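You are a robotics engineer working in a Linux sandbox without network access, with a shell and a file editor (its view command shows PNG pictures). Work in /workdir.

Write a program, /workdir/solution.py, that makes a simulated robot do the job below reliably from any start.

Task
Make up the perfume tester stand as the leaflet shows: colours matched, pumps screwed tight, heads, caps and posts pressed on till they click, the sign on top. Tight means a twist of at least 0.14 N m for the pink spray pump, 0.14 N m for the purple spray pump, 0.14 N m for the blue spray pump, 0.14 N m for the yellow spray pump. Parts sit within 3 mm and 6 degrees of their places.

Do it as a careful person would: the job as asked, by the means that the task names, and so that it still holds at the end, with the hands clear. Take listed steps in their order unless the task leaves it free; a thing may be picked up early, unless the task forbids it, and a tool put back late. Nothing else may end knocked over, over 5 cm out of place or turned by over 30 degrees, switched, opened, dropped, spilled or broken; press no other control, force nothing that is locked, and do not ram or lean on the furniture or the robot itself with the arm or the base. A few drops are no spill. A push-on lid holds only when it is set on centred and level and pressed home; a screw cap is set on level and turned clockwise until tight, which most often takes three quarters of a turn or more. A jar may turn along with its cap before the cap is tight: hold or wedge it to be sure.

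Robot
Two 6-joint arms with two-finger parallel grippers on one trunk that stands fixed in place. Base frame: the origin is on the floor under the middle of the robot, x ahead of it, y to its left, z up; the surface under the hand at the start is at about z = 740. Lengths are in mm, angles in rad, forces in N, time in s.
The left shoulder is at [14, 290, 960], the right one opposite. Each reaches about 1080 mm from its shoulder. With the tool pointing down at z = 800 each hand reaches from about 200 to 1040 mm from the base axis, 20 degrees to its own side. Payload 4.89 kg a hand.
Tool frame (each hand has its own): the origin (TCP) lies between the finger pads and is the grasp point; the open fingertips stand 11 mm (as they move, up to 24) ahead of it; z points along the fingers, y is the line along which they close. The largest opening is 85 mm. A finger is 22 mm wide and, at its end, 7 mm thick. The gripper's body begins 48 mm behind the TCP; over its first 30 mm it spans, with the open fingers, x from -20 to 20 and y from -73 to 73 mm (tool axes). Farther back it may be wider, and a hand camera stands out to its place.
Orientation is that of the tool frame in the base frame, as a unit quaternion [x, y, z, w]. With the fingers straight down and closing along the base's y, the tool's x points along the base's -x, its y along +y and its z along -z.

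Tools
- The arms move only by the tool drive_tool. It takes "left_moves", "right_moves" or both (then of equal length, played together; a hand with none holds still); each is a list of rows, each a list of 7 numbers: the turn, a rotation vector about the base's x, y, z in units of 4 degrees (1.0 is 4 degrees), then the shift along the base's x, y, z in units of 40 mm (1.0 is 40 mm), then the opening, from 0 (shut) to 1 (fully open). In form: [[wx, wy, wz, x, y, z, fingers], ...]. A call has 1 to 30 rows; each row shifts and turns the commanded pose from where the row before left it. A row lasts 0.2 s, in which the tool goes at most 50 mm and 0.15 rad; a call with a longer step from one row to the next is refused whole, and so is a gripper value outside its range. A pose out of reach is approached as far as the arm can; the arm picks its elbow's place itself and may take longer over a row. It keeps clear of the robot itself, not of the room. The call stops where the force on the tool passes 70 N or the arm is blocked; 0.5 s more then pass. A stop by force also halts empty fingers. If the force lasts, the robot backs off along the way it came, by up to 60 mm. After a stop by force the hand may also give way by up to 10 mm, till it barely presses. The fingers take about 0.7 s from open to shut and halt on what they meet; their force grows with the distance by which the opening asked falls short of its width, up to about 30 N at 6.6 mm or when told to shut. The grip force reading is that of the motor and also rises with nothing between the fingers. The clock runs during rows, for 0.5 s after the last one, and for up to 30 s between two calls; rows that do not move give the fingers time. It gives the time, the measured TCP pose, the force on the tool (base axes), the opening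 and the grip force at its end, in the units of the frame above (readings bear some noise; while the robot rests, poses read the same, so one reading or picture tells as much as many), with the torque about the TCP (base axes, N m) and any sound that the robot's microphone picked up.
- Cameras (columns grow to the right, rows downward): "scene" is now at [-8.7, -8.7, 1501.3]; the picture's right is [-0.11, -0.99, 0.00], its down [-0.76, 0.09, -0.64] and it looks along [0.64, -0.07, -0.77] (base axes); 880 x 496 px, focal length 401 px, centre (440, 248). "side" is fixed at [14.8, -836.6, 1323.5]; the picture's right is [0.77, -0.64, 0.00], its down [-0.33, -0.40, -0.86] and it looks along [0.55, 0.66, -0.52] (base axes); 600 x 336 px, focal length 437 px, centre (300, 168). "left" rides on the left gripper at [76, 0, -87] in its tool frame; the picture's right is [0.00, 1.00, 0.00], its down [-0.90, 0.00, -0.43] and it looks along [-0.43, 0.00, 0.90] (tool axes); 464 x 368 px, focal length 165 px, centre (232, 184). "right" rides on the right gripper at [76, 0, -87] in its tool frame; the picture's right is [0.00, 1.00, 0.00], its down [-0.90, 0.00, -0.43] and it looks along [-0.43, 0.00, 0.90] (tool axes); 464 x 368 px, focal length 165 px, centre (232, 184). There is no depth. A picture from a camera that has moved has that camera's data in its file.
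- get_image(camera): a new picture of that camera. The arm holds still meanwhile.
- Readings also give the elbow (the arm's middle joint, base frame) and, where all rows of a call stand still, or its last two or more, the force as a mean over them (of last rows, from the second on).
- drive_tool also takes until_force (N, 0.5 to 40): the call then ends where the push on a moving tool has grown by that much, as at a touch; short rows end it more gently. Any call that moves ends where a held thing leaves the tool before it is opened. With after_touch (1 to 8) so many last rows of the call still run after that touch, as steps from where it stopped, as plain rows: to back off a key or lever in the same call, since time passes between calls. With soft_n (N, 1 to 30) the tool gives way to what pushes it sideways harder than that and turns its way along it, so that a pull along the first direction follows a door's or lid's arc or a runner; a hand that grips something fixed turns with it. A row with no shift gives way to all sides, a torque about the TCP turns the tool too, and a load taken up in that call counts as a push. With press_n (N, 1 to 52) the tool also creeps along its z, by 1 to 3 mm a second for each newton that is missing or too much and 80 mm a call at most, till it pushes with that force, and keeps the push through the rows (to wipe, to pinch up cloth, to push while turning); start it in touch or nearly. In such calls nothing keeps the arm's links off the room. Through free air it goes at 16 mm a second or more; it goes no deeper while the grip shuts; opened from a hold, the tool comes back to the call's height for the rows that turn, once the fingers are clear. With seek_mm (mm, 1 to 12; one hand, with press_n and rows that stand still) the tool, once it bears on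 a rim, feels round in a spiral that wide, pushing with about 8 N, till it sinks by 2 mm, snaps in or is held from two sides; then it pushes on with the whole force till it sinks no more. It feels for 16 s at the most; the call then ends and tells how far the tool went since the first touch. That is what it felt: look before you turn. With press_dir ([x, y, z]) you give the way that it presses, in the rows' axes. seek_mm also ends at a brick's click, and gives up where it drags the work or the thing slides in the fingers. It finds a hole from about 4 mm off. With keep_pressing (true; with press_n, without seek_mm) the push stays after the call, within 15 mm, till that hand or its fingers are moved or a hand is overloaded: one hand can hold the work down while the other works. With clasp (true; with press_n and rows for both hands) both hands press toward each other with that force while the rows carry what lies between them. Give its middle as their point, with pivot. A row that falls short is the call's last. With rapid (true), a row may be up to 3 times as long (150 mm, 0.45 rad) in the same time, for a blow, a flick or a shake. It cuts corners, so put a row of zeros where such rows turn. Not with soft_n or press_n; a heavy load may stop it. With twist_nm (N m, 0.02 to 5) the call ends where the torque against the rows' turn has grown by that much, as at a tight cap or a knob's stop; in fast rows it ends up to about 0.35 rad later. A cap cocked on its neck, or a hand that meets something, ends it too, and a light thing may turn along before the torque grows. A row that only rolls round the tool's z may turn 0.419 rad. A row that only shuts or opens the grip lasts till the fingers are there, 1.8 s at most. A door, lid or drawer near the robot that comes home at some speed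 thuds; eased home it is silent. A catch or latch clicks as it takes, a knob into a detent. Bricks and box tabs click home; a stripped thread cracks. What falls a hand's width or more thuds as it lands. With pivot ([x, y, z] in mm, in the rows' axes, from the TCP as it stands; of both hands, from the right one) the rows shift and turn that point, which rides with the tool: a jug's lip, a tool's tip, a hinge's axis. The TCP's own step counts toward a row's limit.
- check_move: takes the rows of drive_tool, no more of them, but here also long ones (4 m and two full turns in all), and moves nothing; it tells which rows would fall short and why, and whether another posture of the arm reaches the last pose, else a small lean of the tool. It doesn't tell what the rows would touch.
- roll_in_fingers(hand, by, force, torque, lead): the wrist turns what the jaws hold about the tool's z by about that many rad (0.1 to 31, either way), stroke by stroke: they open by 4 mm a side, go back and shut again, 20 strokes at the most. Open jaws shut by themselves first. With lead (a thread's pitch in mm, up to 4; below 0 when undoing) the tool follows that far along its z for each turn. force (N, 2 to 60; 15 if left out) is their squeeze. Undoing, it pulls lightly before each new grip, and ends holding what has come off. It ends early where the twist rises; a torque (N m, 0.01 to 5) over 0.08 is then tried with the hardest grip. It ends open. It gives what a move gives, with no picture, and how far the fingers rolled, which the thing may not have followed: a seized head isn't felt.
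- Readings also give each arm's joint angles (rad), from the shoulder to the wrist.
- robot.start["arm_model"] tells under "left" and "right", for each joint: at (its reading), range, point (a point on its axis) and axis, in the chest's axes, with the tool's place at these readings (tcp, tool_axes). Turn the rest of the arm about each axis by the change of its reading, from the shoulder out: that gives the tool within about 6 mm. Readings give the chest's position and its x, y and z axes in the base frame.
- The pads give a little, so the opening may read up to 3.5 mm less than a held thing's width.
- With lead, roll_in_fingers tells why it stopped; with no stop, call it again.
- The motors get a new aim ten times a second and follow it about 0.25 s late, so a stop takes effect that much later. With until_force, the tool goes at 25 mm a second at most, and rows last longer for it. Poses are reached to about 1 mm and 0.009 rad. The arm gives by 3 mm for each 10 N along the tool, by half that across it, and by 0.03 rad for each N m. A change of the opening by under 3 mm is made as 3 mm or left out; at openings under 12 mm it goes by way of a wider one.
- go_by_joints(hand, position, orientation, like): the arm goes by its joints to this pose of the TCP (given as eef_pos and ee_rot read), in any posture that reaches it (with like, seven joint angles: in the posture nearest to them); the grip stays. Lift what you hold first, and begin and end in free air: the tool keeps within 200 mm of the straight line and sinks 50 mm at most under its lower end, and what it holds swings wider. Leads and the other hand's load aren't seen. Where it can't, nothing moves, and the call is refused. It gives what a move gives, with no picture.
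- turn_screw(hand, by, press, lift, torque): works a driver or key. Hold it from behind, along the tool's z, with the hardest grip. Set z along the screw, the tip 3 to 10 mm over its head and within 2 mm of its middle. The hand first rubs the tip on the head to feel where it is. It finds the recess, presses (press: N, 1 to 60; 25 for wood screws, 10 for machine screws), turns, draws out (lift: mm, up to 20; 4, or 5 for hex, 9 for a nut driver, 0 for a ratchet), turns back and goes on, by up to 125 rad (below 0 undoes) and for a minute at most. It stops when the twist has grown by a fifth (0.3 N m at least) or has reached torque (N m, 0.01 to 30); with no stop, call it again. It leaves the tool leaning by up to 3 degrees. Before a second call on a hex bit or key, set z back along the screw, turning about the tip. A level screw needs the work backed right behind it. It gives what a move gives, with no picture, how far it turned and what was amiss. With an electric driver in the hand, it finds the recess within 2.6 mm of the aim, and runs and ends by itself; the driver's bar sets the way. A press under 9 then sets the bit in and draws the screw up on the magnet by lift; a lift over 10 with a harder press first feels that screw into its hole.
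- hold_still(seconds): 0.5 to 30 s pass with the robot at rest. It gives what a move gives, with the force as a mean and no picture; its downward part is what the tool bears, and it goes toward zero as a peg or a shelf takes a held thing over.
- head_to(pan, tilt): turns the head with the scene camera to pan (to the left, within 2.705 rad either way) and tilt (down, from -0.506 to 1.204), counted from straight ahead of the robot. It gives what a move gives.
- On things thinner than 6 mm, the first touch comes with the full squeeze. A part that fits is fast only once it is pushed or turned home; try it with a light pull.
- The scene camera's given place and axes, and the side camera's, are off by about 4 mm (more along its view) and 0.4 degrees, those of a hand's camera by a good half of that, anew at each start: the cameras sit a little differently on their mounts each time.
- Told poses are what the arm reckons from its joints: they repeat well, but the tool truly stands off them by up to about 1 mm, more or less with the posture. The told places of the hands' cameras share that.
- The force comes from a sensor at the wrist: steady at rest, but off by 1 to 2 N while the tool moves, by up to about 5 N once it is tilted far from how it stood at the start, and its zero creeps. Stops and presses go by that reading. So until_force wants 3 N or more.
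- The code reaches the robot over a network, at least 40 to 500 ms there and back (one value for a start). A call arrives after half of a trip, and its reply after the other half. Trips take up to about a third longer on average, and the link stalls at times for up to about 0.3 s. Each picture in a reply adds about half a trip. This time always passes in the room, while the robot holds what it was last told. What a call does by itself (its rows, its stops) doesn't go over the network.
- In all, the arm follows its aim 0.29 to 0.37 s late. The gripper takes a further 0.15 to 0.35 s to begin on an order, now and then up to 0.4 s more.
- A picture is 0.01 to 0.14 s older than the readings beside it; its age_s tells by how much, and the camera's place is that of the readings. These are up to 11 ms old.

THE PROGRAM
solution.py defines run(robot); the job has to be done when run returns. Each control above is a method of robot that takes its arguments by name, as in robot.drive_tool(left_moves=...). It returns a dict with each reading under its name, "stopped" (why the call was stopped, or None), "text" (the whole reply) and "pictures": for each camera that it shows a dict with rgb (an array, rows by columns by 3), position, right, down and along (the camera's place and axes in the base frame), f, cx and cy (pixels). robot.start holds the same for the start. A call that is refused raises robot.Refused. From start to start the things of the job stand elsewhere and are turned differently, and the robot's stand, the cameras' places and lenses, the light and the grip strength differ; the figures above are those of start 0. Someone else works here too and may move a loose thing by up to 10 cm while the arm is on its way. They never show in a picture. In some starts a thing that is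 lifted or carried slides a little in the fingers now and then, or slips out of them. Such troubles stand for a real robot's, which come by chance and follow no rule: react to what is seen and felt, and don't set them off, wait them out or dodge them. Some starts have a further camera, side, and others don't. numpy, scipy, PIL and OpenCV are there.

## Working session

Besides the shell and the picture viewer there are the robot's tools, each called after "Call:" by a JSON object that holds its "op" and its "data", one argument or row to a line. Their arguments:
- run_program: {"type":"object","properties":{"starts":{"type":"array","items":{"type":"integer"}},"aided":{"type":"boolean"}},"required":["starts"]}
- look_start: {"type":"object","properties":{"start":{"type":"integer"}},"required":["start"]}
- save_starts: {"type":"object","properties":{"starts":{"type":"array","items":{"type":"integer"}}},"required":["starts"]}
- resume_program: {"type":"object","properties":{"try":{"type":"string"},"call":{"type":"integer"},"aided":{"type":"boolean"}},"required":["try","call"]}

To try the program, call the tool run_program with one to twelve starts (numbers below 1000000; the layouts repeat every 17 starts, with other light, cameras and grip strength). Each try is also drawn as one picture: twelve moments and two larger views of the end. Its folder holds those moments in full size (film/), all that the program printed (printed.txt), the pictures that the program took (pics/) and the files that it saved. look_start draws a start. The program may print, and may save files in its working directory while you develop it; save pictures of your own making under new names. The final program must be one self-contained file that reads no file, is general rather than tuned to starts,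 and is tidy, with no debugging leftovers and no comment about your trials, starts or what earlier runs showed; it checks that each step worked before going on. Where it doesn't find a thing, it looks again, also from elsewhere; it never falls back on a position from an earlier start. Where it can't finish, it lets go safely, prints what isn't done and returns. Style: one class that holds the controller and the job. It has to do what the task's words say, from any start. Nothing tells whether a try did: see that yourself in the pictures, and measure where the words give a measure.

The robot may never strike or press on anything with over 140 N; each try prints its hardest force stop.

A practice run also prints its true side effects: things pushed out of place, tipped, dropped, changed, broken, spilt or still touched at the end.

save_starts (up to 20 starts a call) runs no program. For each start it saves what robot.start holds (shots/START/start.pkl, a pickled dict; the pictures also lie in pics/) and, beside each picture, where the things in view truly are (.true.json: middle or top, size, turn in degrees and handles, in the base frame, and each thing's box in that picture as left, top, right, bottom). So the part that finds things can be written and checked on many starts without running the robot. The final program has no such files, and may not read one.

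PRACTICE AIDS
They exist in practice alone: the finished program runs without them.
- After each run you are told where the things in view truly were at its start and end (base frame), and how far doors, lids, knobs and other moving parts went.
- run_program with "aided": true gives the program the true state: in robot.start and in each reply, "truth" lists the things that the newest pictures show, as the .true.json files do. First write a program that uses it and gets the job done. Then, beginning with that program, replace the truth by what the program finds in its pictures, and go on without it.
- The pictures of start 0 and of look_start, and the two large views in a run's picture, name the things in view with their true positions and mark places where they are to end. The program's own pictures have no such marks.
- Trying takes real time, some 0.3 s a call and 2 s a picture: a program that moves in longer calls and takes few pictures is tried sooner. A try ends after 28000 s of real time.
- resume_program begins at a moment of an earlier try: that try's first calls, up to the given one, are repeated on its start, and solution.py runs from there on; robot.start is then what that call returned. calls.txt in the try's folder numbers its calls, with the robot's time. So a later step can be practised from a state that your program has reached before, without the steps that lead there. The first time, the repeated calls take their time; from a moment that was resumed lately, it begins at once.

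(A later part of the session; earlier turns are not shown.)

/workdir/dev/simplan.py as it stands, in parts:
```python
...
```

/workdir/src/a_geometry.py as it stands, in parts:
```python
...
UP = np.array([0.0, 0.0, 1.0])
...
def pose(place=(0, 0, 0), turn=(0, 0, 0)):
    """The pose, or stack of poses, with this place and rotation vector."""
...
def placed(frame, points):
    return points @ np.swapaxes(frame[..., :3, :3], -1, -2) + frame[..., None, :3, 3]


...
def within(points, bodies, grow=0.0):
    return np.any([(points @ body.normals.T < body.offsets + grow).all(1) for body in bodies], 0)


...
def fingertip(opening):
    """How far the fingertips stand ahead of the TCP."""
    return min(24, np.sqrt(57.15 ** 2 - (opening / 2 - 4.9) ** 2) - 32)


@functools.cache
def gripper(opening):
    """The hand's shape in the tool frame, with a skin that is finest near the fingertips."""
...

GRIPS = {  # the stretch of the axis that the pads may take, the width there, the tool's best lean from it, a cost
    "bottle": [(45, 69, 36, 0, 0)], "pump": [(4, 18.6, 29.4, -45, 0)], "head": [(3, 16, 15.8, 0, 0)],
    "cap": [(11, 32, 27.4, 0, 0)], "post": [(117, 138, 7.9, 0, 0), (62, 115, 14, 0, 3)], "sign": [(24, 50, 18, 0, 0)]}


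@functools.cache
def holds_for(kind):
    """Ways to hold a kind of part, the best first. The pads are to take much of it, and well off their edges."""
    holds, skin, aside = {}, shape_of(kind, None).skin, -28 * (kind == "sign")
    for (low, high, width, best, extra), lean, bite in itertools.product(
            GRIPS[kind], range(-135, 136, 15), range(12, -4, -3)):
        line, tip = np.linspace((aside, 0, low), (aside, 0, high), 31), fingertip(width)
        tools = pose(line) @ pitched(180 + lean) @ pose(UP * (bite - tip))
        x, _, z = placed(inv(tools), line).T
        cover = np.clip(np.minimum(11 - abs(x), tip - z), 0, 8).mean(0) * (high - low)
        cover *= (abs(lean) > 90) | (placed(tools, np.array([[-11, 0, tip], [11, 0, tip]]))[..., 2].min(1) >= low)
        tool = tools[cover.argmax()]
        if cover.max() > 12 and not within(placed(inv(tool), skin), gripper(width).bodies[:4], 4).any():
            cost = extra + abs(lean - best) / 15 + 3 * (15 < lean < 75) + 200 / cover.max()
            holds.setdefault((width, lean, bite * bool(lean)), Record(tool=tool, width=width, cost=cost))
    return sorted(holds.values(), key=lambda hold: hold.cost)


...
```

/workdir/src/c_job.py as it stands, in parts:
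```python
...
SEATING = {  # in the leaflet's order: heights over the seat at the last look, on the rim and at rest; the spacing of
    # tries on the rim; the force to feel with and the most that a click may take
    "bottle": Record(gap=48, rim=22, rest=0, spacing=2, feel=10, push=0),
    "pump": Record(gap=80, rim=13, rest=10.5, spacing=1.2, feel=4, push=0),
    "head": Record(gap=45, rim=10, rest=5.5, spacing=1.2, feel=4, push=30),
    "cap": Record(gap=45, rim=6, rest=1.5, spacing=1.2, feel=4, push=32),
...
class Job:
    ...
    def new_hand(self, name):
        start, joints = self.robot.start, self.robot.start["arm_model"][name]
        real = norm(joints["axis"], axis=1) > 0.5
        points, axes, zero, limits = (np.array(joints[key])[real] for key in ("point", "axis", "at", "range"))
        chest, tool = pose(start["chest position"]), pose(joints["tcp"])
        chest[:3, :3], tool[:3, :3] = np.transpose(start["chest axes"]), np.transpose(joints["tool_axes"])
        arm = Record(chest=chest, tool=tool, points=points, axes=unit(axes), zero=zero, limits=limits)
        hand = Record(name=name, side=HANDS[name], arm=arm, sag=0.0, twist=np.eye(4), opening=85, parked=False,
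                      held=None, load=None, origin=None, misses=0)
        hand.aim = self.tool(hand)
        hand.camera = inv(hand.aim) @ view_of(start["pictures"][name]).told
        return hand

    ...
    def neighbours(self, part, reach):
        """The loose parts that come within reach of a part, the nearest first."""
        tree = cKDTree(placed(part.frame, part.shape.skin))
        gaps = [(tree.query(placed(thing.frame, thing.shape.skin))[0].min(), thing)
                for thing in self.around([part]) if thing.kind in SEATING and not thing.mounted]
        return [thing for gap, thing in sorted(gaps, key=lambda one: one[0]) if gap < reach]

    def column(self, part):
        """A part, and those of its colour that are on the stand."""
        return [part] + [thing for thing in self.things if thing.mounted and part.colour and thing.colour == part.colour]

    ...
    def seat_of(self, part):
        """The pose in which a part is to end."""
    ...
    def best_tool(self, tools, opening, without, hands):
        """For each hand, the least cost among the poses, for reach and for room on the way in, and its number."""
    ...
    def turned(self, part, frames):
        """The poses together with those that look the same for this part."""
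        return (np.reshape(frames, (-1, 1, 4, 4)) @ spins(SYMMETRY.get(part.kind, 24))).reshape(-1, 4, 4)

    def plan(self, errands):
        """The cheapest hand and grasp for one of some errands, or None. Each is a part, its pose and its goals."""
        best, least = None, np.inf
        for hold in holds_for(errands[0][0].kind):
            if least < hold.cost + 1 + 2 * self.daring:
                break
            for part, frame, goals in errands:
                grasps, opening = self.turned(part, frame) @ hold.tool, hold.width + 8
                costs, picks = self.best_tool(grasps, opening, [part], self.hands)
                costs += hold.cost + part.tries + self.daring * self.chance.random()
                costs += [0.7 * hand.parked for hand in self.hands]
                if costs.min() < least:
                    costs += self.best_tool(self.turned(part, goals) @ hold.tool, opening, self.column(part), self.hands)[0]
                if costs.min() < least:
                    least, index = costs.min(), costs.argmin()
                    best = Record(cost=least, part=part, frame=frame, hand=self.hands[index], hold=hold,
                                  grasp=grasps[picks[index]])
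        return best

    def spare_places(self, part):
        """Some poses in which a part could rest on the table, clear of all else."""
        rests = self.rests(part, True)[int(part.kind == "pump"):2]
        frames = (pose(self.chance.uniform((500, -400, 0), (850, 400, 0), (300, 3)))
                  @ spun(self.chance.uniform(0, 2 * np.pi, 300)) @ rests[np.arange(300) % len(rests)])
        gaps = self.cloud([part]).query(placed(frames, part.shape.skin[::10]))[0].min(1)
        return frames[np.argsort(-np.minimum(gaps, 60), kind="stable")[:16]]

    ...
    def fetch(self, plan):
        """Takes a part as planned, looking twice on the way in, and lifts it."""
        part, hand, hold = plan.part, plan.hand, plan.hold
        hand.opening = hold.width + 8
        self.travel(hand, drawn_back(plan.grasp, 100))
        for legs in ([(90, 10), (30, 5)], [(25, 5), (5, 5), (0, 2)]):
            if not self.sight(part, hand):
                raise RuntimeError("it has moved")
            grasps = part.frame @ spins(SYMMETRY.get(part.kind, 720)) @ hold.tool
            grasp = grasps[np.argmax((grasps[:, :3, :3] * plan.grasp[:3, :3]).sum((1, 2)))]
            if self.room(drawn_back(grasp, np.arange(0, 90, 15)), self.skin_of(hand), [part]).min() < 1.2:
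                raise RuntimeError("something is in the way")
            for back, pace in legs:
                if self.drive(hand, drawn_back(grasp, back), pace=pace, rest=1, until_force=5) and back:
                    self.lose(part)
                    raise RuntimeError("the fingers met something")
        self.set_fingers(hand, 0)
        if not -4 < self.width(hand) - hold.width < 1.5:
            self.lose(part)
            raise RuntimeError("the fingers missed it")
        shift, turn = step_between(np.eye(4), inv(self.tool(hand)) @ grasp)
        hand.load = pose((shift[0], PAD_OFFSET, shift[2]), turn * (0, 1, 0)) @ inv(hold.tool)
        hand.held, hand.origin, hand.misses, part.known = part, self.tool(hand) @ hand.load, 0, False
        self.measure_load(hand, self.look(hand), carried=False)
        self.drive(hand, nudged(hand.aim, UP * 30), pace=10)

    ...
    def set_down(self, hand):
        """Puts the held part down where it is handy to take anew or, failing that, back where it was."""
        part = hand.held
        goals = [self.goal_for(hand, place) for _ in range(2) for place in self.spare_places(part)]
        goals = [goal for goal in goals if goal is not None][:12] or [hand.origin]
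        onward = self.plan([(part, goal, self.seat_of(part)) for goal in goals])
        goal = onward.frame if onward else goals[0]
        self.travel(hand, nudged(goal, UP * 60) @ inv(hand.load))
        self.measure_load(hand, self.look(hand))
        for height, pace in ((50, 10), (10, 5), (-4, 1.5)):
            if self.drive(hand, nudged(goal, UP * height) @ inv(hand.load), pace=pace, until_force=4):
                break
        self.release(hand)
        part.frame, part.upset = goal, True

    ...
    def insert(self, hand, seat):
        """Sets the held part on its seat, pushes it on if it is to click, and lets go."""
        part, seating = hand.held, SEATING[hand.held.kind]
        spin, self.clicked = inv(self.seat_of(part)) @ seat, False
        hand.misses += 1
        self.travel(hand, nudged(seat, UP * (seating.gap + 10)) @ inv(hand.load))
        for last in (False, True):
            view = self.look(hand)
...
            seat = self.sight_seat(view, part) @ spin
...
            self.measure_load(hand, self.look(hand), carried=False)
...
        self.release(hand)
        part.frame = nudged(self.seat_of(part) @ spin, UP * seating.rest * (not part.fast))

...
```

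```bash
            view = self.look(hand)
            if not self.measure_load(hand, view):
                raise RuntimeError("it sits askew in the fingers")
            seat = self.sight_seat(view, part) @ spin
            if not last:
                self.drive(hand, nudged(seat, UP * seating.gap) @ inv(hand.load), rest=1)
        height = self.feel_in(hand, seat)
        if seating.push and not self.push(hand, height + 1, seating.push):
            self.measure_load(hand, self.look(hand), carried=False)
        part.mounted, part.upset = True, False
        part.fast = self.clicked if seating.push else part.kind != "pump"
        self.release(hand)
        part.frame = nudged(self.seat_of(part) @ spin, UP * seating.rest * (not part.fast))

    def push(self, hand, depth, force):
        """Pushes down until it clicks, the force is reached or the depth is used up. Tells whether it clicked."""
        start = hand.aim
        for step in np.arange(3, depth + force / 2.3, 3):
            if self.clicked or self.reading[hand.name + "_ft_force"][2] > force:
                break
            self.drive(hand, nudged(start, UP * -step), pace=1)
        self.drive(hand, nudged(hand.aim, UP * max(self.tool(hand)[2, 3] - hand.aim[2, 3], 0)))
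        return self.clicked

    def inspect(self, part, hand):
        """Checks by sight that a part is on its seat. Gives the seat, and the part's height over it."""
        view = self.look(hand)
        seat = self.sight_seat(view, part)
        if (frame := self.fit_on_seat(part, [view], seat)) is None:
            self.lose(part)
            raise RuntimeError("it isn't on its seat")
        part.frame = at_height(self.seat_of(part), frame[2, 3])
        return seat, (frame - seat)[2, 3]

    def from_above(self, part, tips, opening):
        """Brings a hand over a mounted part. Gives the hand, and its pose with the tips at that height on the part."""
        holds = spins(24) @ pose(UP * (tips + fingertip(opening))) @ DOWN
        frame = at_height(self.seat_of(part), part.frame[2, 3])
        costs, picks = self.best_tool(frame @ holds, opening, self.column(part), self.hands)
        if np.isinf(costs).all():
            raise RuntimeError("there is no room over it")
        index = np.argmin(costs + [2 * hand.parked for hand in self.hands])
        hand, hold = self.hands[index], holds[picks[index]]
        hand.opening = opening
        self.travel(hand, drawn_back(frame @ hold, APPROACH))
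        seat, height = self.inspect(part, hand)
        tool = nudged(seat, UP * max(height, 0)) @ hold
        self.drive(hand, drawn_back(tool, APPROACH - 15), pace=10, rest=1)
        return hand, tool

    def press(self, part):
        """Presses a part home with the shut fingertips. One that stays down after two full presses is home, too."""
        clicks = SEATING[part.kind].push
        hand, tool = self.from_above(part, part.shape.corners[:, 2].max(), 0)
        self.clicked, down = False, (part.frame - self.seat_of(part))[2, 3] < 1.5
        for back, pace in ((5, 5), (-10, 1.2)):
            if self.drive(hand, drawn_back(tool, back), pace=pace, until_force=5):
                break
        part.fast = self.push(hand, 8, 50 if clicks else 15) or not clicks or part.pressed and down
        part.pressed = True
        self.drive(hand, drawn_back(tool, APPROACH), pace=15, rest=1)
        return hand

    def screw(self, pump):
        """Turns a pump down until the twist is well over what counts as tight."""
        hand, tool = self.from_above(pump, 4, 42)
        if self.drive(hand, tool, pace=4, rest=1, until_force=6):
            raise RuntimeError("the fingers met something")
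        self.set_fingers(hand, 0)
        if abs(self.width(hand) - 28.5) > 3:
            raise RuntimeError("the fingers missed it")
        for _ in range(5):
            self.reading = self.robot.roll_in_fingers(hand=hand.name, by=8, force=30, torque=TWIST, lead=3)
            pump.fast = "torque asked" in (self.reading["stopped"] or "")
            if pump.fast:
                break
        hand.aim = self.tool(hand)
        self.set_fingers(hand, 44)
        self.release(hand)
        return hand

    def finish(self, part, hand=None):
        """Makes a mounted part fast, unless the hand that is still over it has done so, and checks it."""
        if not (part.fast and hand):
            hand = self.screw(part) if part.kind == "pump" else self.press(part)
        if not part.fast:
            raise RuntimeError("it doesn't get fast")
        if self.inspect(part, hand)[1] > 3.5 and not SEATING[part.kind].push:
            part.fast = False
            raise RuntimeError("it sits too high")
        part.frame, part.done = self.seat_of(part), True

    def advance(self, part, plan):
        """Takes a part on from the state that it is in. What else is taken or held is put down out of the way."""
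        if not self.stand.known:
            return self.locate(self.stand)
        if plan:
            self.fetch(plan)
        hand = next((hand for hand in self.hands if hand.held), None)
        if hand:
            seat = self.goal_for(hand, self.seat_of(part)) if hand.held is part and hand.misses < 2 else None
            if seat is None:
                return self.set_down(hand)
            self.insert(hand, seat)
        elif not part.known:
            return self.locate(part)
        elif not part.mounted:
            raise RuntimeError("there is no way to take it")
        self.finish(part, hand)

    def choose(self, parts):
        """The part to work on next and, if something is to be taken, the plan for that.

        A part goes straight to its seat if it can, else by way of a spare place; else a neighbour is moved aside.
        """
        begun = [part for part in parts if self.holder(part)] + [part for part in parts if part.mounted or not part.known]
        if begun or not self.stand.known or any(hand.held for hand in self.hands):
            return (begun + parts)[0], None
        for goals_of in (self.seat_of, self.spare_places):
            if plan := self.plan([(part, part.frame, goals_of(part)) for part in parts]):
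                return plan.part, plan
        part = min(parts, key=lambda part: part.tries)
        plans = (self.plan([(other, other.frame, self.spare_places(other))]) for other in self.neighbours(part, 70))
        return part, next(filter(None, plans), None)

    def recover(self):
        """After a trouble: notes a lost load, and opens and draws back the empty hands."""
        for hand in self.hands:
            hand.aim = self.tool(hand)
            if hand.held:
                self.drive(hand, rest=3)
            if hand.held and self.width(hand) < 2:
                hand.held.frame = hand.aim @ hand.load
                self.lose(hand.held)
                hand.held = None
            if not (hand.parked or hand.held):
                self.release(hand)

    def attempt(self, name, action, *arguments):
        """Does something, and gets clear again if it goes wrong. Tells whether it went well."""
        try:
            action(*arguments)
            return True
        except (RuntimeError, self.robot.Refused) as trouble:
            print(f"{name}: {trouble}")
        for _ in range(2):
            with contextlib.suppress(RuntimeError, self.robot.Refused):
                self.recover()
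                break
        return False

    def undone(self):
        return [part for kind in SEATING for part in self.all_of(kind) if not part.done]

    def due(self):
        """The parts of the leaflet's first unfinished step that are still worth a try."""
        undone = self.undone()
        return [part for part in undone if part.kind == undone[0].kind and part.tries < TRIES]

    def run(self):
        ready = any(self.attempt("the table", self.get_bearings, shift) for shift in (0, 20, -20))
        while ready and (parts := self.due()):
            self.daring = min(part.tries for part in parts) / 2
            part, plan = self.choose(parts)
            self.attempt(part.name, self.advance, part, plan)
            part.tries += 1
        for hand in self.hands:
            if hand.held:
                self.attempt(hand.held.name, self.set_down, hand)
            self.attempt("the hands", self.park, hand)
        left = ", ".join(part.name for part in self.undone())
        print(f"Not done: {left}" if left else "The stand is made up.")


def run(robot):
    Job(robot).run()
EOF
python - <<'EOF'
import re
p='/workdir/src/a_geometry.py'; s=open(p).read()
s=s.replace("""                  corners=np.vstack([body.corners for body in bodies]),
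""","""                  corners=corners, middle=(corners.min(0) + corners.max(0))[None] / 2,
""").replace("""    edges = np.vstack([body.edges for body in bodies])
""","""    edges, corners = np.vstack([body.edges for body in bodies]), np.vstack([body.corners for body in bodies])
""")
open(p,'w').write(s)
p='/workdir/src/b_sight.py'; s=open(p).read()
s=s.replace('''def climb(match, shape, frames, chance, stride, plane=np.eye(3)):
    """Shakes the best of some poses in the plane of two axes, ever more gently; gives the best pose and its match."""''','''def climb(match, shape, frames, chance, stride):
    """Shakes the best of some poses on their level, ever more gently; gives the best pose and its match."""''')
s=s.replace("shake * (1, 1, 0) @ plane, shake * UP @ plane * 1.5 / radius","shake * (1, 1, 0), shake * UP * 1.5 / radius")
open(p,'w').write(s)
p='/workdir/src/c_job.py'; s=open(p).read()
s=s.replace('''TWIST = 0.2
APPROACH = 45
CLEAR = 0.43
TRIES = 12
''','''TAPS = np.array(sorted(((x + y % 2 / 2, y * 0.866, 0) for x in range(-4, 5) for y in range(-2, 3)),
                       key=lambda shift: np.hypot(0.8 * shift[0], shift[1]))[:21])
TWIST = 0.2  # N m, well over what counts as tight
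PAD_OFFSET = 0.55  # the middle between the pads lies this far along the tool's y
APPROACH = 45
CLEAR = 0.43  # the share of a thing's edges that has to be seen where its model has them
TRIES = 12
''')
open(p,'w').write(s)
EOF
cat > dev/simplan.py <<'EOF'
import sys; sys.path[:0]=['/workdir/dev']
from replay import *
def state(s):
    job=newjob(f'start{s}'); d=pickle.load(open(f'/workdir/dev/state{s}.pkl','rb'))
    for t,(k,c,F,kn) in zip(job.things,d['things']): t.frame,t.known=F,kn
    job.pockets=d['pockets']
    return job
def lean(p): T=p.hold.tool; return round(np.degrees(np.arctan2(-T[0,2],-T[2,2])))
def sim(s):
    job=state(s); out={}; t0=time.process_time()
    for t in job.undone():
        if not t.known: t.done=True; out.setdefault('unk',[]).append(t.name)
    job.travel=lambda h,T:None; job.look=lambda h:None; job.measure_load=lambda *a,**k:True; job.drive=lambda *a,**k:False
    while parts:=job.due():
        job.daring=min(p.tries for p in parts)/2
        part,plan=job.choose(parts); o=out.setdefault(part.kind[:2],[]); part.tries+=1
        if not plan: o.append(f'NONE({part.name}{part.frame[:2,3].round()})'); part.done=True; continue
        h=plan.hand; h.held=plan.part; h.load=inv(plan.hold.tool); h.origin=plan.grasp@h.load; plan.part.known=False; h.opening=0
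        for k in job.hands: k.parked=k is not h
        job.reading[h.name+'_gripper_width']=plan.hold.width-.9
        seat=job.goal_for(h,job.seat_of(part)) if plan.part is part else None
        tag='' if seat is not None else 'R' if plan.part is part else f'M({plan.part.name})'
        o.append(f"{tag}{h.name[0]}{plan.cost:.0f}/{lean(plan)}"+(f'~{np.degrees(np.arcsin(plan.grasp[2,1])):.0f}' if abs(plan.grasp[2,1])>.1 else ''))
        if seat is None: job.set_down(h); o[-1]+='' if norm(plan.part.frame-h.origin)>1 else 'BACK'
        else: h.held=None; part.frame,part.mounted,part.known,part.done=job.seat_of(part),True,True,True
    return s,' | '.join(k+': '+' '.join(o) for k,o in out.items()),f'{time.process_time()-t0:.0f}s'
if __name__=='__main__':
    import multiprocessing as mp
    with mp.Pool(2) as p:
        for r in p.imap(sim,[int(a) for a in sys.argv[1:]] or range(13)): print(*r,flush=True)
EOF
export OMP_NUM_THREADS=1 OPENBLAS_NUM_THREADS=1; timeout 560 python dev/simplan.py
```

```text
0 bo: l1/0 l2/0 l2/0 r2/0 | pu: r5/-45 r6/-60 r7/-60 r7/-60 | he: r3/0 r3/0 r3/0 r4/0 | ca: r2/0 r2/0 r2/0 r2/0 | po: l2/0 l4/0 | si: l2/0 42s
1 bo: l1/0 l1/0 l1/0 l2/0 | pu: r5/-45 r5/-30 r6/-60 r8/-45 | he: r3/0 r3/0 r4/0 r4/0 | ca: r2/0 r2/0 r2/0 r2/0 | po: l2/0 l2/0 | si: l1/0 58s
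2 bo: l1/0 l1/0 l2/0 l2/0 | pu: r22/-75~15 Rl22/-120~15 l5/-45 l21/-75~-15 M(yellow head)r4/0 NONE(purple pump[ 789. -233.]) | he: r3/0 r3/0 r3/0 r7/-15 | ca: r2/0 r2/0 r2/0 r2/0 | po: l2/0 l4/-15 | si: r2/0 82s
3 bo: l2/0 l2/0 l3/0 l2/-15 | pu: r6/-45 r6/-60 Rr5/-75 l5/-45 Rl7/-90 l6/-45 | he: r4/0 r3/0 r3/0 r3/0 | ca: r2/0 r2/0 r2/0 r2/0 | po: l2/0 l4/-15 | si: r2/0 83s
4 bo: l1/0 l2/0 l2/0 l2/0 | pu: r6/-60 r7/-60 r8/-60 r8/-60 | he: r3/0 r3/0 r3/0 r4/0 | ca: r2/0 r2/0 r2/0 r2/0 | po: l2/0 l4/-15 | si: l2/0 42s
5 bo: l1/0 l1/0 l2/0 l2/15 | pu: r6/-45 r5/-45 r7/-60 r8/-60 | he: r3/0 r3/0 r3/0 r4/0 | ca: r2/0 r2/0 r2/0 r2/0 | po: l2/0 l2/0 | si: l1/0 35s
6 bo: r1/0 r2/0 r2/0 l2/0 | pu: r6/-60 r6/-60 r13/-60 Rr5/-75 r5/-45 | he: r3/0 r3/0 r4/0 r10/0 | ca: r2/0 r2/0 r2/0 r2/0 | po: l3/0 r6/-30 | si: r4/-15 85s
7 bo: l1/0 l1/0 l2/0 l2/0 | pu: r6/-45 r11/-60 r14/-75 r17/-75 | he: r3/0 r3/0 r3/0 r3/0 | ca: r2/0 r2/0 r2/0 r2/0 | po: l2/0 l2/0 | si: l1/0 57s
8 bo: l1/0 l1/0 l1/0 l2/0 | pu: r5/-45 r5/-60 r6/-60 r29/60 | he: r3/0 r3/0 r3/0 r4/0 | ca: r2/0 l2/0 r3/0 r3/0 | po: l2/0 l2/0 | si: l1/0 43s
9 bo: l1/0 l2/0 l2/0 l3/-15 | pu: r6/-45 r6/-45 r6/-60 r12/-45 | he: r3/0 r3/0 r3/0 r5/-15 | ca: r2/0 r2/0 r3/15 r4/15 | po: l2/0 l3/0 | si: r2/0 43s
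10 bo: r1/0 l2/0 l2/0 l3/-15 | pu: r5/-45 r7/-60 r15/-75~15 l16/-60 | he: r4/0 r3/0 r3/0 r3/0 | ca: r2/0 r2/0 r2/0 r2/0 | po: l2/0 l2/0 | si: l1/0 44s
11 bo: r1/0 r2/0 r2/0 l4/0 | pu: r6/-60 r23/75 Rr8/-90 l6/-45 Rr9/-105 r5/-45 | he: r3/0 r3/0 r3/0 r3/0 | ca: r2/0 r2/0 r2/0 r2/0 | po: l2/0 l4/-15 | si: r2/0 91s
12 bo: r2/0 r2/0 r2/0 l3/0 | pu: l5/-60 r7/-60 r8/-60 r11/75 | he: r3/0 r3/0 r3/0 r5/-15 | ca: r2/0 r2/0 r2/0 r2/0 | po: l2/0 l4/0 | si: l2/0 48s
```

```bash
cd /workdir; cat dev/plan2d.py | head -30; python dev/plan2d.py 2 8 11 7; ls view
```

```text
import sys; sys.path[:0]=['/workdir/dev']
from why import *
COL=dict(pink=(180,105,255),purple=(200,50,130),blue=(255,120,0),yellow=(0,200,230))
def draw2(job,s=0.62):
    im=np.full((int(720*s),int(1300*s),3),255,np.uint8)
    for t in job.things[::-1] if False else job.things:
        if not t.known: continue
        for b in t.shape.bodies:
            p=placed(t.frame,b.corners)[:,:2]; q=np.c_[600-p[:,1],1020-p[:,0]]*s
            cv2.polylines(im,[cv2.convexHull(q.round().astype('i4'))],True,COL.get(t.colour,(60,60,60)),1,cv2.LINE_AA)
    return im
if __name__=='__main__':
    ims=[]
    for s in sys.argv[1:]:
        im=draw2(upto(int(s),'pump')); cv2.putText(im,s,(5,20),0,.7,(0,0,0),2); ims.append(im)
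    mont(ims,'/workdir/view/a.png',2)
a.png
b.png
c.png
m0.png
m1.png
m2.png
```

View /workdir/view/a.png

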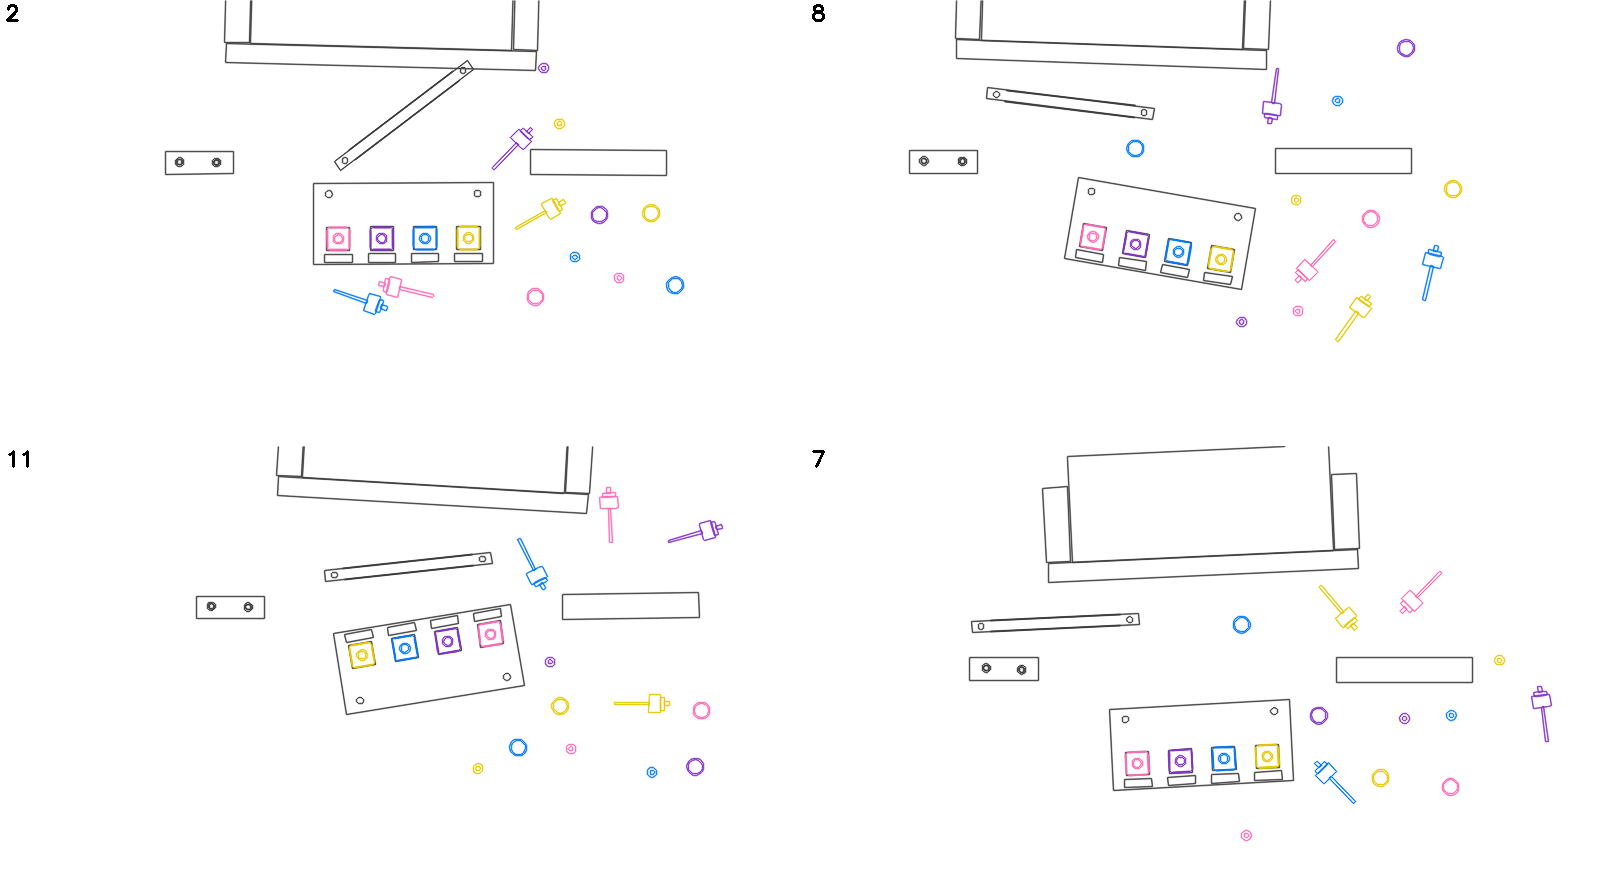

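```bash
cd /workdir; python - <<'EOF'
p='/workdir/src/a_geometry.py'; s=open(p).read()
old=s[s.index('GRIPS = {'):s.index('@functools.cache\ndef holds_for')]
new='''GRIPS = {  # the stretch of the axis that the pads may take, the width there, the tool's best lean from it, a cost
    "bottle": [(45, 69, 36, 0, 0)], "pump": [(4, 18.6, 29.4, -45, 0), (-36, -14, 4.3, -90, 8)],
    "head": [(3, 16, 15.8, 0, 0)], "cap": [(11, 32, 27.4, 0, 0)],
    "post": [(117, 138, 7.9, 0, 0), (62, 115, 14, 0, 3)], "sign": [(24, 50, 18, 0, 0)]}


'''
s=s.replace(old,new)
s=s.replace("""        cover *= (abs(lean) > 90) | (placed(tools, np.array([[-11, 0, tip], [11, 0, tip]]))[..., 2].min(1) >= low)
        tool = tools[cover.argmax()]
        if cover.max() > 12 and not within(placed(inv(tool), skin), gripper(width).bodies[:4], 4).any():
            cost = extra + abs(lean - best) / 15 + 3 * (15 < lean < 75) + 200 / cover.max()
            holds.setdefault((width, lean, bite * bool(lean)), Record(tool=tool, width=width, cost=cost))
""","""        corners = placed(tools, np.array([[-11, 0, tip], [11, 0, tip]]))[..., 2]
        cover *= (abs(lean) > 90) | (corners.min(1) >= low)
        tool, hand = tools[cover.argmax()], gripper(width).bodies
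        if cover.max() > 12 and not within(placed(inv(tool), skin[(skin[:, 2] >= 0) | (low > 0)]), hand if low < 0 else hand[:4], 4).any():
            cost = extra + abs(lean - best) / 15 + 3 * (15 < lean < 75) + 200 / cover.max()
            holds.setdefault((width, lean, bite * bool(lean)), Record(tool=tool, width=width, cost=cost, seats=low > 0))
""")
open(p,'w').write(s)
p='/workdir/src/c_job.py'; s=open(p).read()
old=s[s.index('    def plan(self, errands):'):s.index('    def spare_places')]
new='''    def plan(self, errands, direct, least=np.inf):
        """The cheapest way to take a part to its seat or, if not direct, to a spare place; None if none costs less.

        Each errand is a part, all of one kind, and the pose that it is taken from.
        """
        best, goals_of = None, self.seat_of if direct else self.spare_places
        errands = [(part, frame, self.turned(part, goals_of(part))) for part, frame in errands]
        for hold, (part, frame, goals) in itertools.product(holds_for(errands[0][0].kind), errands):
            if least < hold.cost + 1 + part.tries or direct and not hold.seats:
                continue
            grasps, opening = self.turned(part, frame) @ hold.tool, hold.width + 8
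            costs, picks = self.best_tool(grasps, opening, [part], self.hands)
            costs += hold.cost + part.tries + self.daring * self.chance.random()
            costs += [0.7 * hand.parked for hand in self.hands]
            if costs.min() < least:
                costs += self.best_tool(goals @ hold.tool, opening, self.column(part), self.hands)[0]
            if costs.min() < least:
                least, index = costs.min(), costs.argmin()
                best = Record(cost=least, direct=direct, part=part, frame=frame, hand=self.hands[index], hold=hold,
                              grasp=grasps[picks[index]])
        return best

'''
s=s.replace(old,new)
s=s.replace("onward = self.plan([(part, goal, self.seat_of(part)) for goal in goals])","onward = self.plan([(part, goal) for goal in goals], True)")
old=s[s.index('        for goals_of in (self.seat_of, self.spare_places):'):s.index('    def recover')]
new='''        errands = [(part, part.frame) for part in parts]
        if plan := self.plan(errands, True):
            relay = not plan.part.upset and self.plan([(plan.part, plan.frame)], False, plan.cost - 7)
            return plan.part, relay or plan
        if plan := self.plan(errands, False):
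            return plan.part, plan
        part = min(parts, key=lambda part: part.tries)
        plans = (self.plan([(other, other.frame)], False) for other in self.neighbours(part, 70))
        return part, next(filter(None, plans), None)

'''
s=s.replace(old,new)
s=s.replace("""hand.held, hand.origin, hand.misses, part.known = part, self.tool(hand) @ hand.load, 0, False
""","""hand.held, hand.origin, part.known = part, self.tool(hand) @ hand.load, False
        hand.goes = 2 * plan.direct
""")
s=s.replace("hand.misses += 1","hand.goes -= 1").replace("origin=None, misses=0","origin=None, goes=0")
s=s.replace("if hand.held is part and hand.misses < 2 else None","if hand.held is part and hand.goes else None")
s=s.replace('''A part goes straight to its seat if it can, else by way of a spare place; else a neighbour is moved aside.''','''A part goes straight to its seat or, if that is awkward, by way of a spare place. If it can't be taken at
        all, a neighbour is moved aside.''')
open(p,'w').write(s)
p='/workdir/dev/simplan.py'; s=open(p).read()
s=s.replace("if plan.part is part else None","if plan.direct else None").replace('''{lean(plan)}"+''','''{lean(plan)}"+('T' if plan.hold.width<5 else '')+''')
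open(p,'w').write(s)
EOF
export OMP_NUM_THREADS=1 OPENBLAS_NUM_THREADS=1; python - <<'EOF'
import sys; sys.path[:0]=['/workdir/dev']
from replay import *
for h in holds_for('pump'):
    if not h.seats:
        T=h.tool; print(round(np.degrees(np.arctan2(-T[0,2],-T[2,2]))), (T@pose(UP*24))[:3,3].round(1), round(h.cost,1))
EOF
```

```text
-90 [ 12.   0. -25.] 9.8
-90 [  9.   0. -25.] 9.8
-90 [  6.    0.  -24.3] 10.2
-105 [ 11.6   0.  -21.9] 10.8
-105 [  8.7   0.  -22.7] 10.8
-75 [  8.7   0.  -25.1] 10.8
-75 [ 11.6   0.  -25.2] 10.8
-105 [  5.8   0.  -23.4] 11.1
-75 [  5.8   0.  -25.1] 11.1
-120 [ 10.4   0.  -19. ] 11.6
-90 [  3.   0. -25.] 11.6
-120 [  7.8   0.  -20.5] 11.6
-120 [  5.2   0.  -21.3] 12.1
-135 [  8.5   0.  -16.5] 12.4
-135 [  6.4   0.  -17.2] 12.6
-105 [  2.9   0.  -24.2] 12.8
-75 [  2.9   0.  -25. ] 12.9
-135 [  4.2   0.  -17.1] 13.0
-120 [  2.6   0.  -19.8] 13.7
-135 [  2.1   0.  -17. ] 14.0
-135 [  0.   0. -14.] 15.8
-120 [  0.    0.  -19.9] 18.1
-60 [  0.    0.  -26.5] 18.1
-135 [ -2.1   0.  -22.7] 20.1
75 [ -8.7   0.  -25.1] 20.8
75 [-11.6   0.  -25.2] 20.8
75 [ -5.8   0.  -25.1] 21.1
90 [-12.   0. -25.] 21.8
90 [ -9.   0. -25.] 21.8
90 [ -6.   0. -25.] 22.2
105 [-11.6   0.  -21.9] 22.8
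105 [ -8.7   0.  -22.7] 22.8
75 [ -2.9   0.  -25. ] 22.9
105 [ -5.8   0.  -23.4] 23.1
120 [-10.4   0.  -19. ] 23.6
90 [ -3.   0. -25.] 23.6
120 [ -7.8   0.  -20.5] 23.6
120 [ -5.2   0.  -21.3] 24.1
135 [ -8.5   0.  -16.5] 24.4
135 [ -6.4   0.  -17.2] 24.6
-105 [  0.    0.  -24.3] 24.6
-75 [  0.   0. -25.] 24.6
105 [ -2.9   0.  -24.2] 24.8
135 [ -4.2   0.  -17.1] 25.0
120 [ -2.6   0.  -22. ] 25.7
135 [ -2.1   0.  -15.5] 26.0
135 [  0.    0.  -20.6] 27.8
60 [  0.    0.  -26.5] 29.1
120 [  0.    0.  -18.4] 30.1
135 [  2.1   0.  -22. ] 32.1
75 [  0.   0. -25.] 34.6
105 [  0.   0. -25.] 36.6
```

```bash
cd /workdir; python - <<'EOF'
p='/workdir/src/a_geometry.py'; s=open(p).read()
s=s.replace("""        tool, hand = tools[cover.argmax()], gripper(width).bodies
        if cover.max() > 12 and not within(placed(inv(tool), skin[(skin[:, 2] >= 0) | (low > 0)]), hand if low < 0 else hand[:4], 4).any():
""","""        tool = tools[cover.argmax()]
        if cover.max() > 12 and not within(placed(inv(tool), skin), gripper(width + 8).bodies, 2.5).any():
""")
open(p,'w').write(s)
EOF
export OMP_NUM_THREADS=1 OPENBLAS_NUM_THREADS=1; python - <<'EOF'
import sys; sys.path[:0]=['/workdir/dev']
from replay import *
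for k in SEATING:
    H=holds_for(k); print(k,len(H),' '.join(f"{round(np.degrees(np.arctan2(-h.tool[0,2],-h.tool[2,2])))}@{(h.tool@pose(UP*fingertip(h.width)))[2,3]:.0f}:{h.cost:.1f}" for h in H[:14]))
EOF
timeout 560 python dev/simplan.py
```

```text
bottle 93 0@45:1.3 -15@48:2.5 15@48:2.5 -15@49:2.5 15@49:2.5 -15@48:2.5 15@48:2.5 -15@49:2.6 15@49:2.6 -15@48:2.7 15@48:2.7 15@48:2.8 -15@48:2.8 -30@51:3.5
pump 139 -45@12:3.5 -60@14:4.0 -45@12:4.7 -30@10:4.7 -75@15:4.9 -30@10:5.0 -15@7:5.0 -15@7:5.1 -60@14:5.1 -15@7:5.2 -75@15:5.2 -15@7:5.2 -15@7:5.3 0@4:5.4
head 73 0@3:2.8 -15@6:4.9 15@6:4.9 -15@6:4.9 15@6:4.9 -15@6:5.2 15@6:5.2 -15@6:5.3 15@6:5.3 -15@6:5.4 15@6:5.4 -30@9:7.5 -75@14:8.5 75@14:8.5
cap 97 0@12:1.5 15@14:2.7 -15@14:2.7 -15@14:2.8 15@14:2.8 -15@14:2.8 15@14:2.8 -15@14:2.9 15@14:2.9 15@15:3.0 -15@15:3.0 15@14:3.1 -15@14:3.1 -30@17:3.8
post 136 0@120:1.8 -15@120:2.7 15@120:2.7 -15@120:2.8 15@120:2.8 -15@120:2.8 15@120:2.8 -15@120:2.9 15@120:2.9 15@120:3.0 -15@120:3.0 15@120:3.1 -15@120:3.1 0@62:3.5
sign 37 0@24:1.2 -15@27:2.3 15@27:2.3 -15@27:2.3 15@27:2.3 -15@27:2.3 15@27:2.3 -15@27:2.4 15@27:2.4 -15@27:2.5 15@27:2.5 -15@27:2.7 15@27:2.7 -30@30:3.4
0 bo: r2/0 l2/0 l2/0 l2/0 | pu: r6/-45 r6/-60 r7/-60 r7/-60 | he: r3/0 r3/0 r3/0 r4/0 | ca: r2/0 r2/0 r2/0 r2/0 | po: l3/0 l4/0 | si: l2/0 40s
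1 bo: l1/0 l1/0 l1/0 l2/0 | pu: r5/-45 r5/-30 r6/-60 r8/-45 | he: r3/0 r3/0 r4/0 r4/0 | ca: r2/0 r2/0 r2/0 r2/0 | po: l3/0 l2/0 | si: l1/0 52s
2 bo: l1/0 l1/0 l2/0 l2/0 | pu: Rr11/-90~15 r6/-45 Rl12/-75T l5/-45 l21/-75~-15 Rr16/-90T~-15 l6/-45 | he: r4/0 r3/0 r3/0 r7/-15 | ca: r2/0 r2/0 r2/0 r2/0 | po: l3/0 l4/-15 | si: r2/0 67s
3 bo: l2/0 l2/0 l3/0 l2/-15 | pu: r6/-45 r6/-60 Rr6/-75 l5/-45 Rl7/-90 l6/-45 | he: r4/0 r3/0 r3/0 r3/0 | ca: r2/0 r2/0 r2/0 r2/0 | po: l3/0 l4/-15 | si: r2/0 56s
4 bo: l1/0 l2/0 l2/0 l2/0 | pu: r6/-60 r7/-60 r8/-60 r8/-60 | he: r3/0 r4/0 r3/0 r3/0 | ca: r2/0 r2/0 r2/0 r2/0 | po: l3/0 l4/-15 | si: l2/0 35s
5 bo: l1/0 l1/0 l2/0 l2/15 | pu: r6/-45 r5/-45 r7/-60 r8/-60 | he: r3/0 r3/0 r3/0 r4/0 | ca: r2/0 r2/0 r2/0 r2/0 | po: l3/0 l2/0 | si: l1/0 28s
6 bo: l2/0 l2/0 r2/0 r2/0 | pu: r6/-45 r6/-60 r13/-60 Rr5/-75 r6/-45 | he: r3/0 r3/0 r4/0 r10/0 | ca: r2/0 r2/0 r2/0 r2/0 | po: l3/0 r6/-30 | si: r4/-15 73s
7 bo: l1/0 l1/0 l2/0 l2/0 | pu: r6/-45 r11/-60 Rr6/-90 r5/-45 Rr7/-90 r5/-45 | he: r3/0 r3/0 r3/0 r3/0 | ca: r2/0 r2/0 r2/0 r2/0 | po: l3/0 l3/0 | si: l1/0 50s
8 bo: l1/0 l1/0 l1/0 l2/0 | pu: r5/-45 r5/-60 r6/-60 Rr7/-90 l6/-45 | he: l4/0 l3/0 r4/0 r3/0 | ca: r2/0 l2/0 r2/0 r3/0 | po: l3/0 l3/0 | si: l1/0 39s
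9 bo: l1/0 l2/0 l2/0 l3/-15 | pu: r6/-45 r6/-45 r6/-60 r12/-45 | he: r3/0 r3/0 r3/0 r5/-15 | ca: r2/0 r2/0 r3/15 r4/15 | po: l3/0 l3/0 | si: r2/0 35s
10 bo: l2/0 r2/0 l2/0 l3/-15 | pu: r5/-45 r7/-60 Rr7/-105 l7/-45 l16/-60 | he: r4/0 r3/0 r3/0 r3/0 | ca: r2/0 r2/0 r2/0 r2/0 | po: l3/0 l3/0 | si: l1/0 54s
11 bo: r2/0 r2/0 r1/0 l4/0 | pu: r6/-60 Rr6/-90 r5/-45 Rr8/-105 r5/-45 Rr7/-90 r6/-45 | he: r3/0 r3/0 r3/0 r3/0 | ca: r2/0 r2/0 r2/0 r2/0 | po: l3/0 l4/-15 | si: r2/0 91s
12 bo: l2/0 l2/0 l2/0 r2/0 | pu: r6/-45 l6/-60 r9/-60 r11/75 | he: r3/0 r3/0 r3/0 r5/-15 | ca: r2/0 r2/0 r2/0 r2/0 | po: l3/0 l4/-15 | si: l2/0 48s
```

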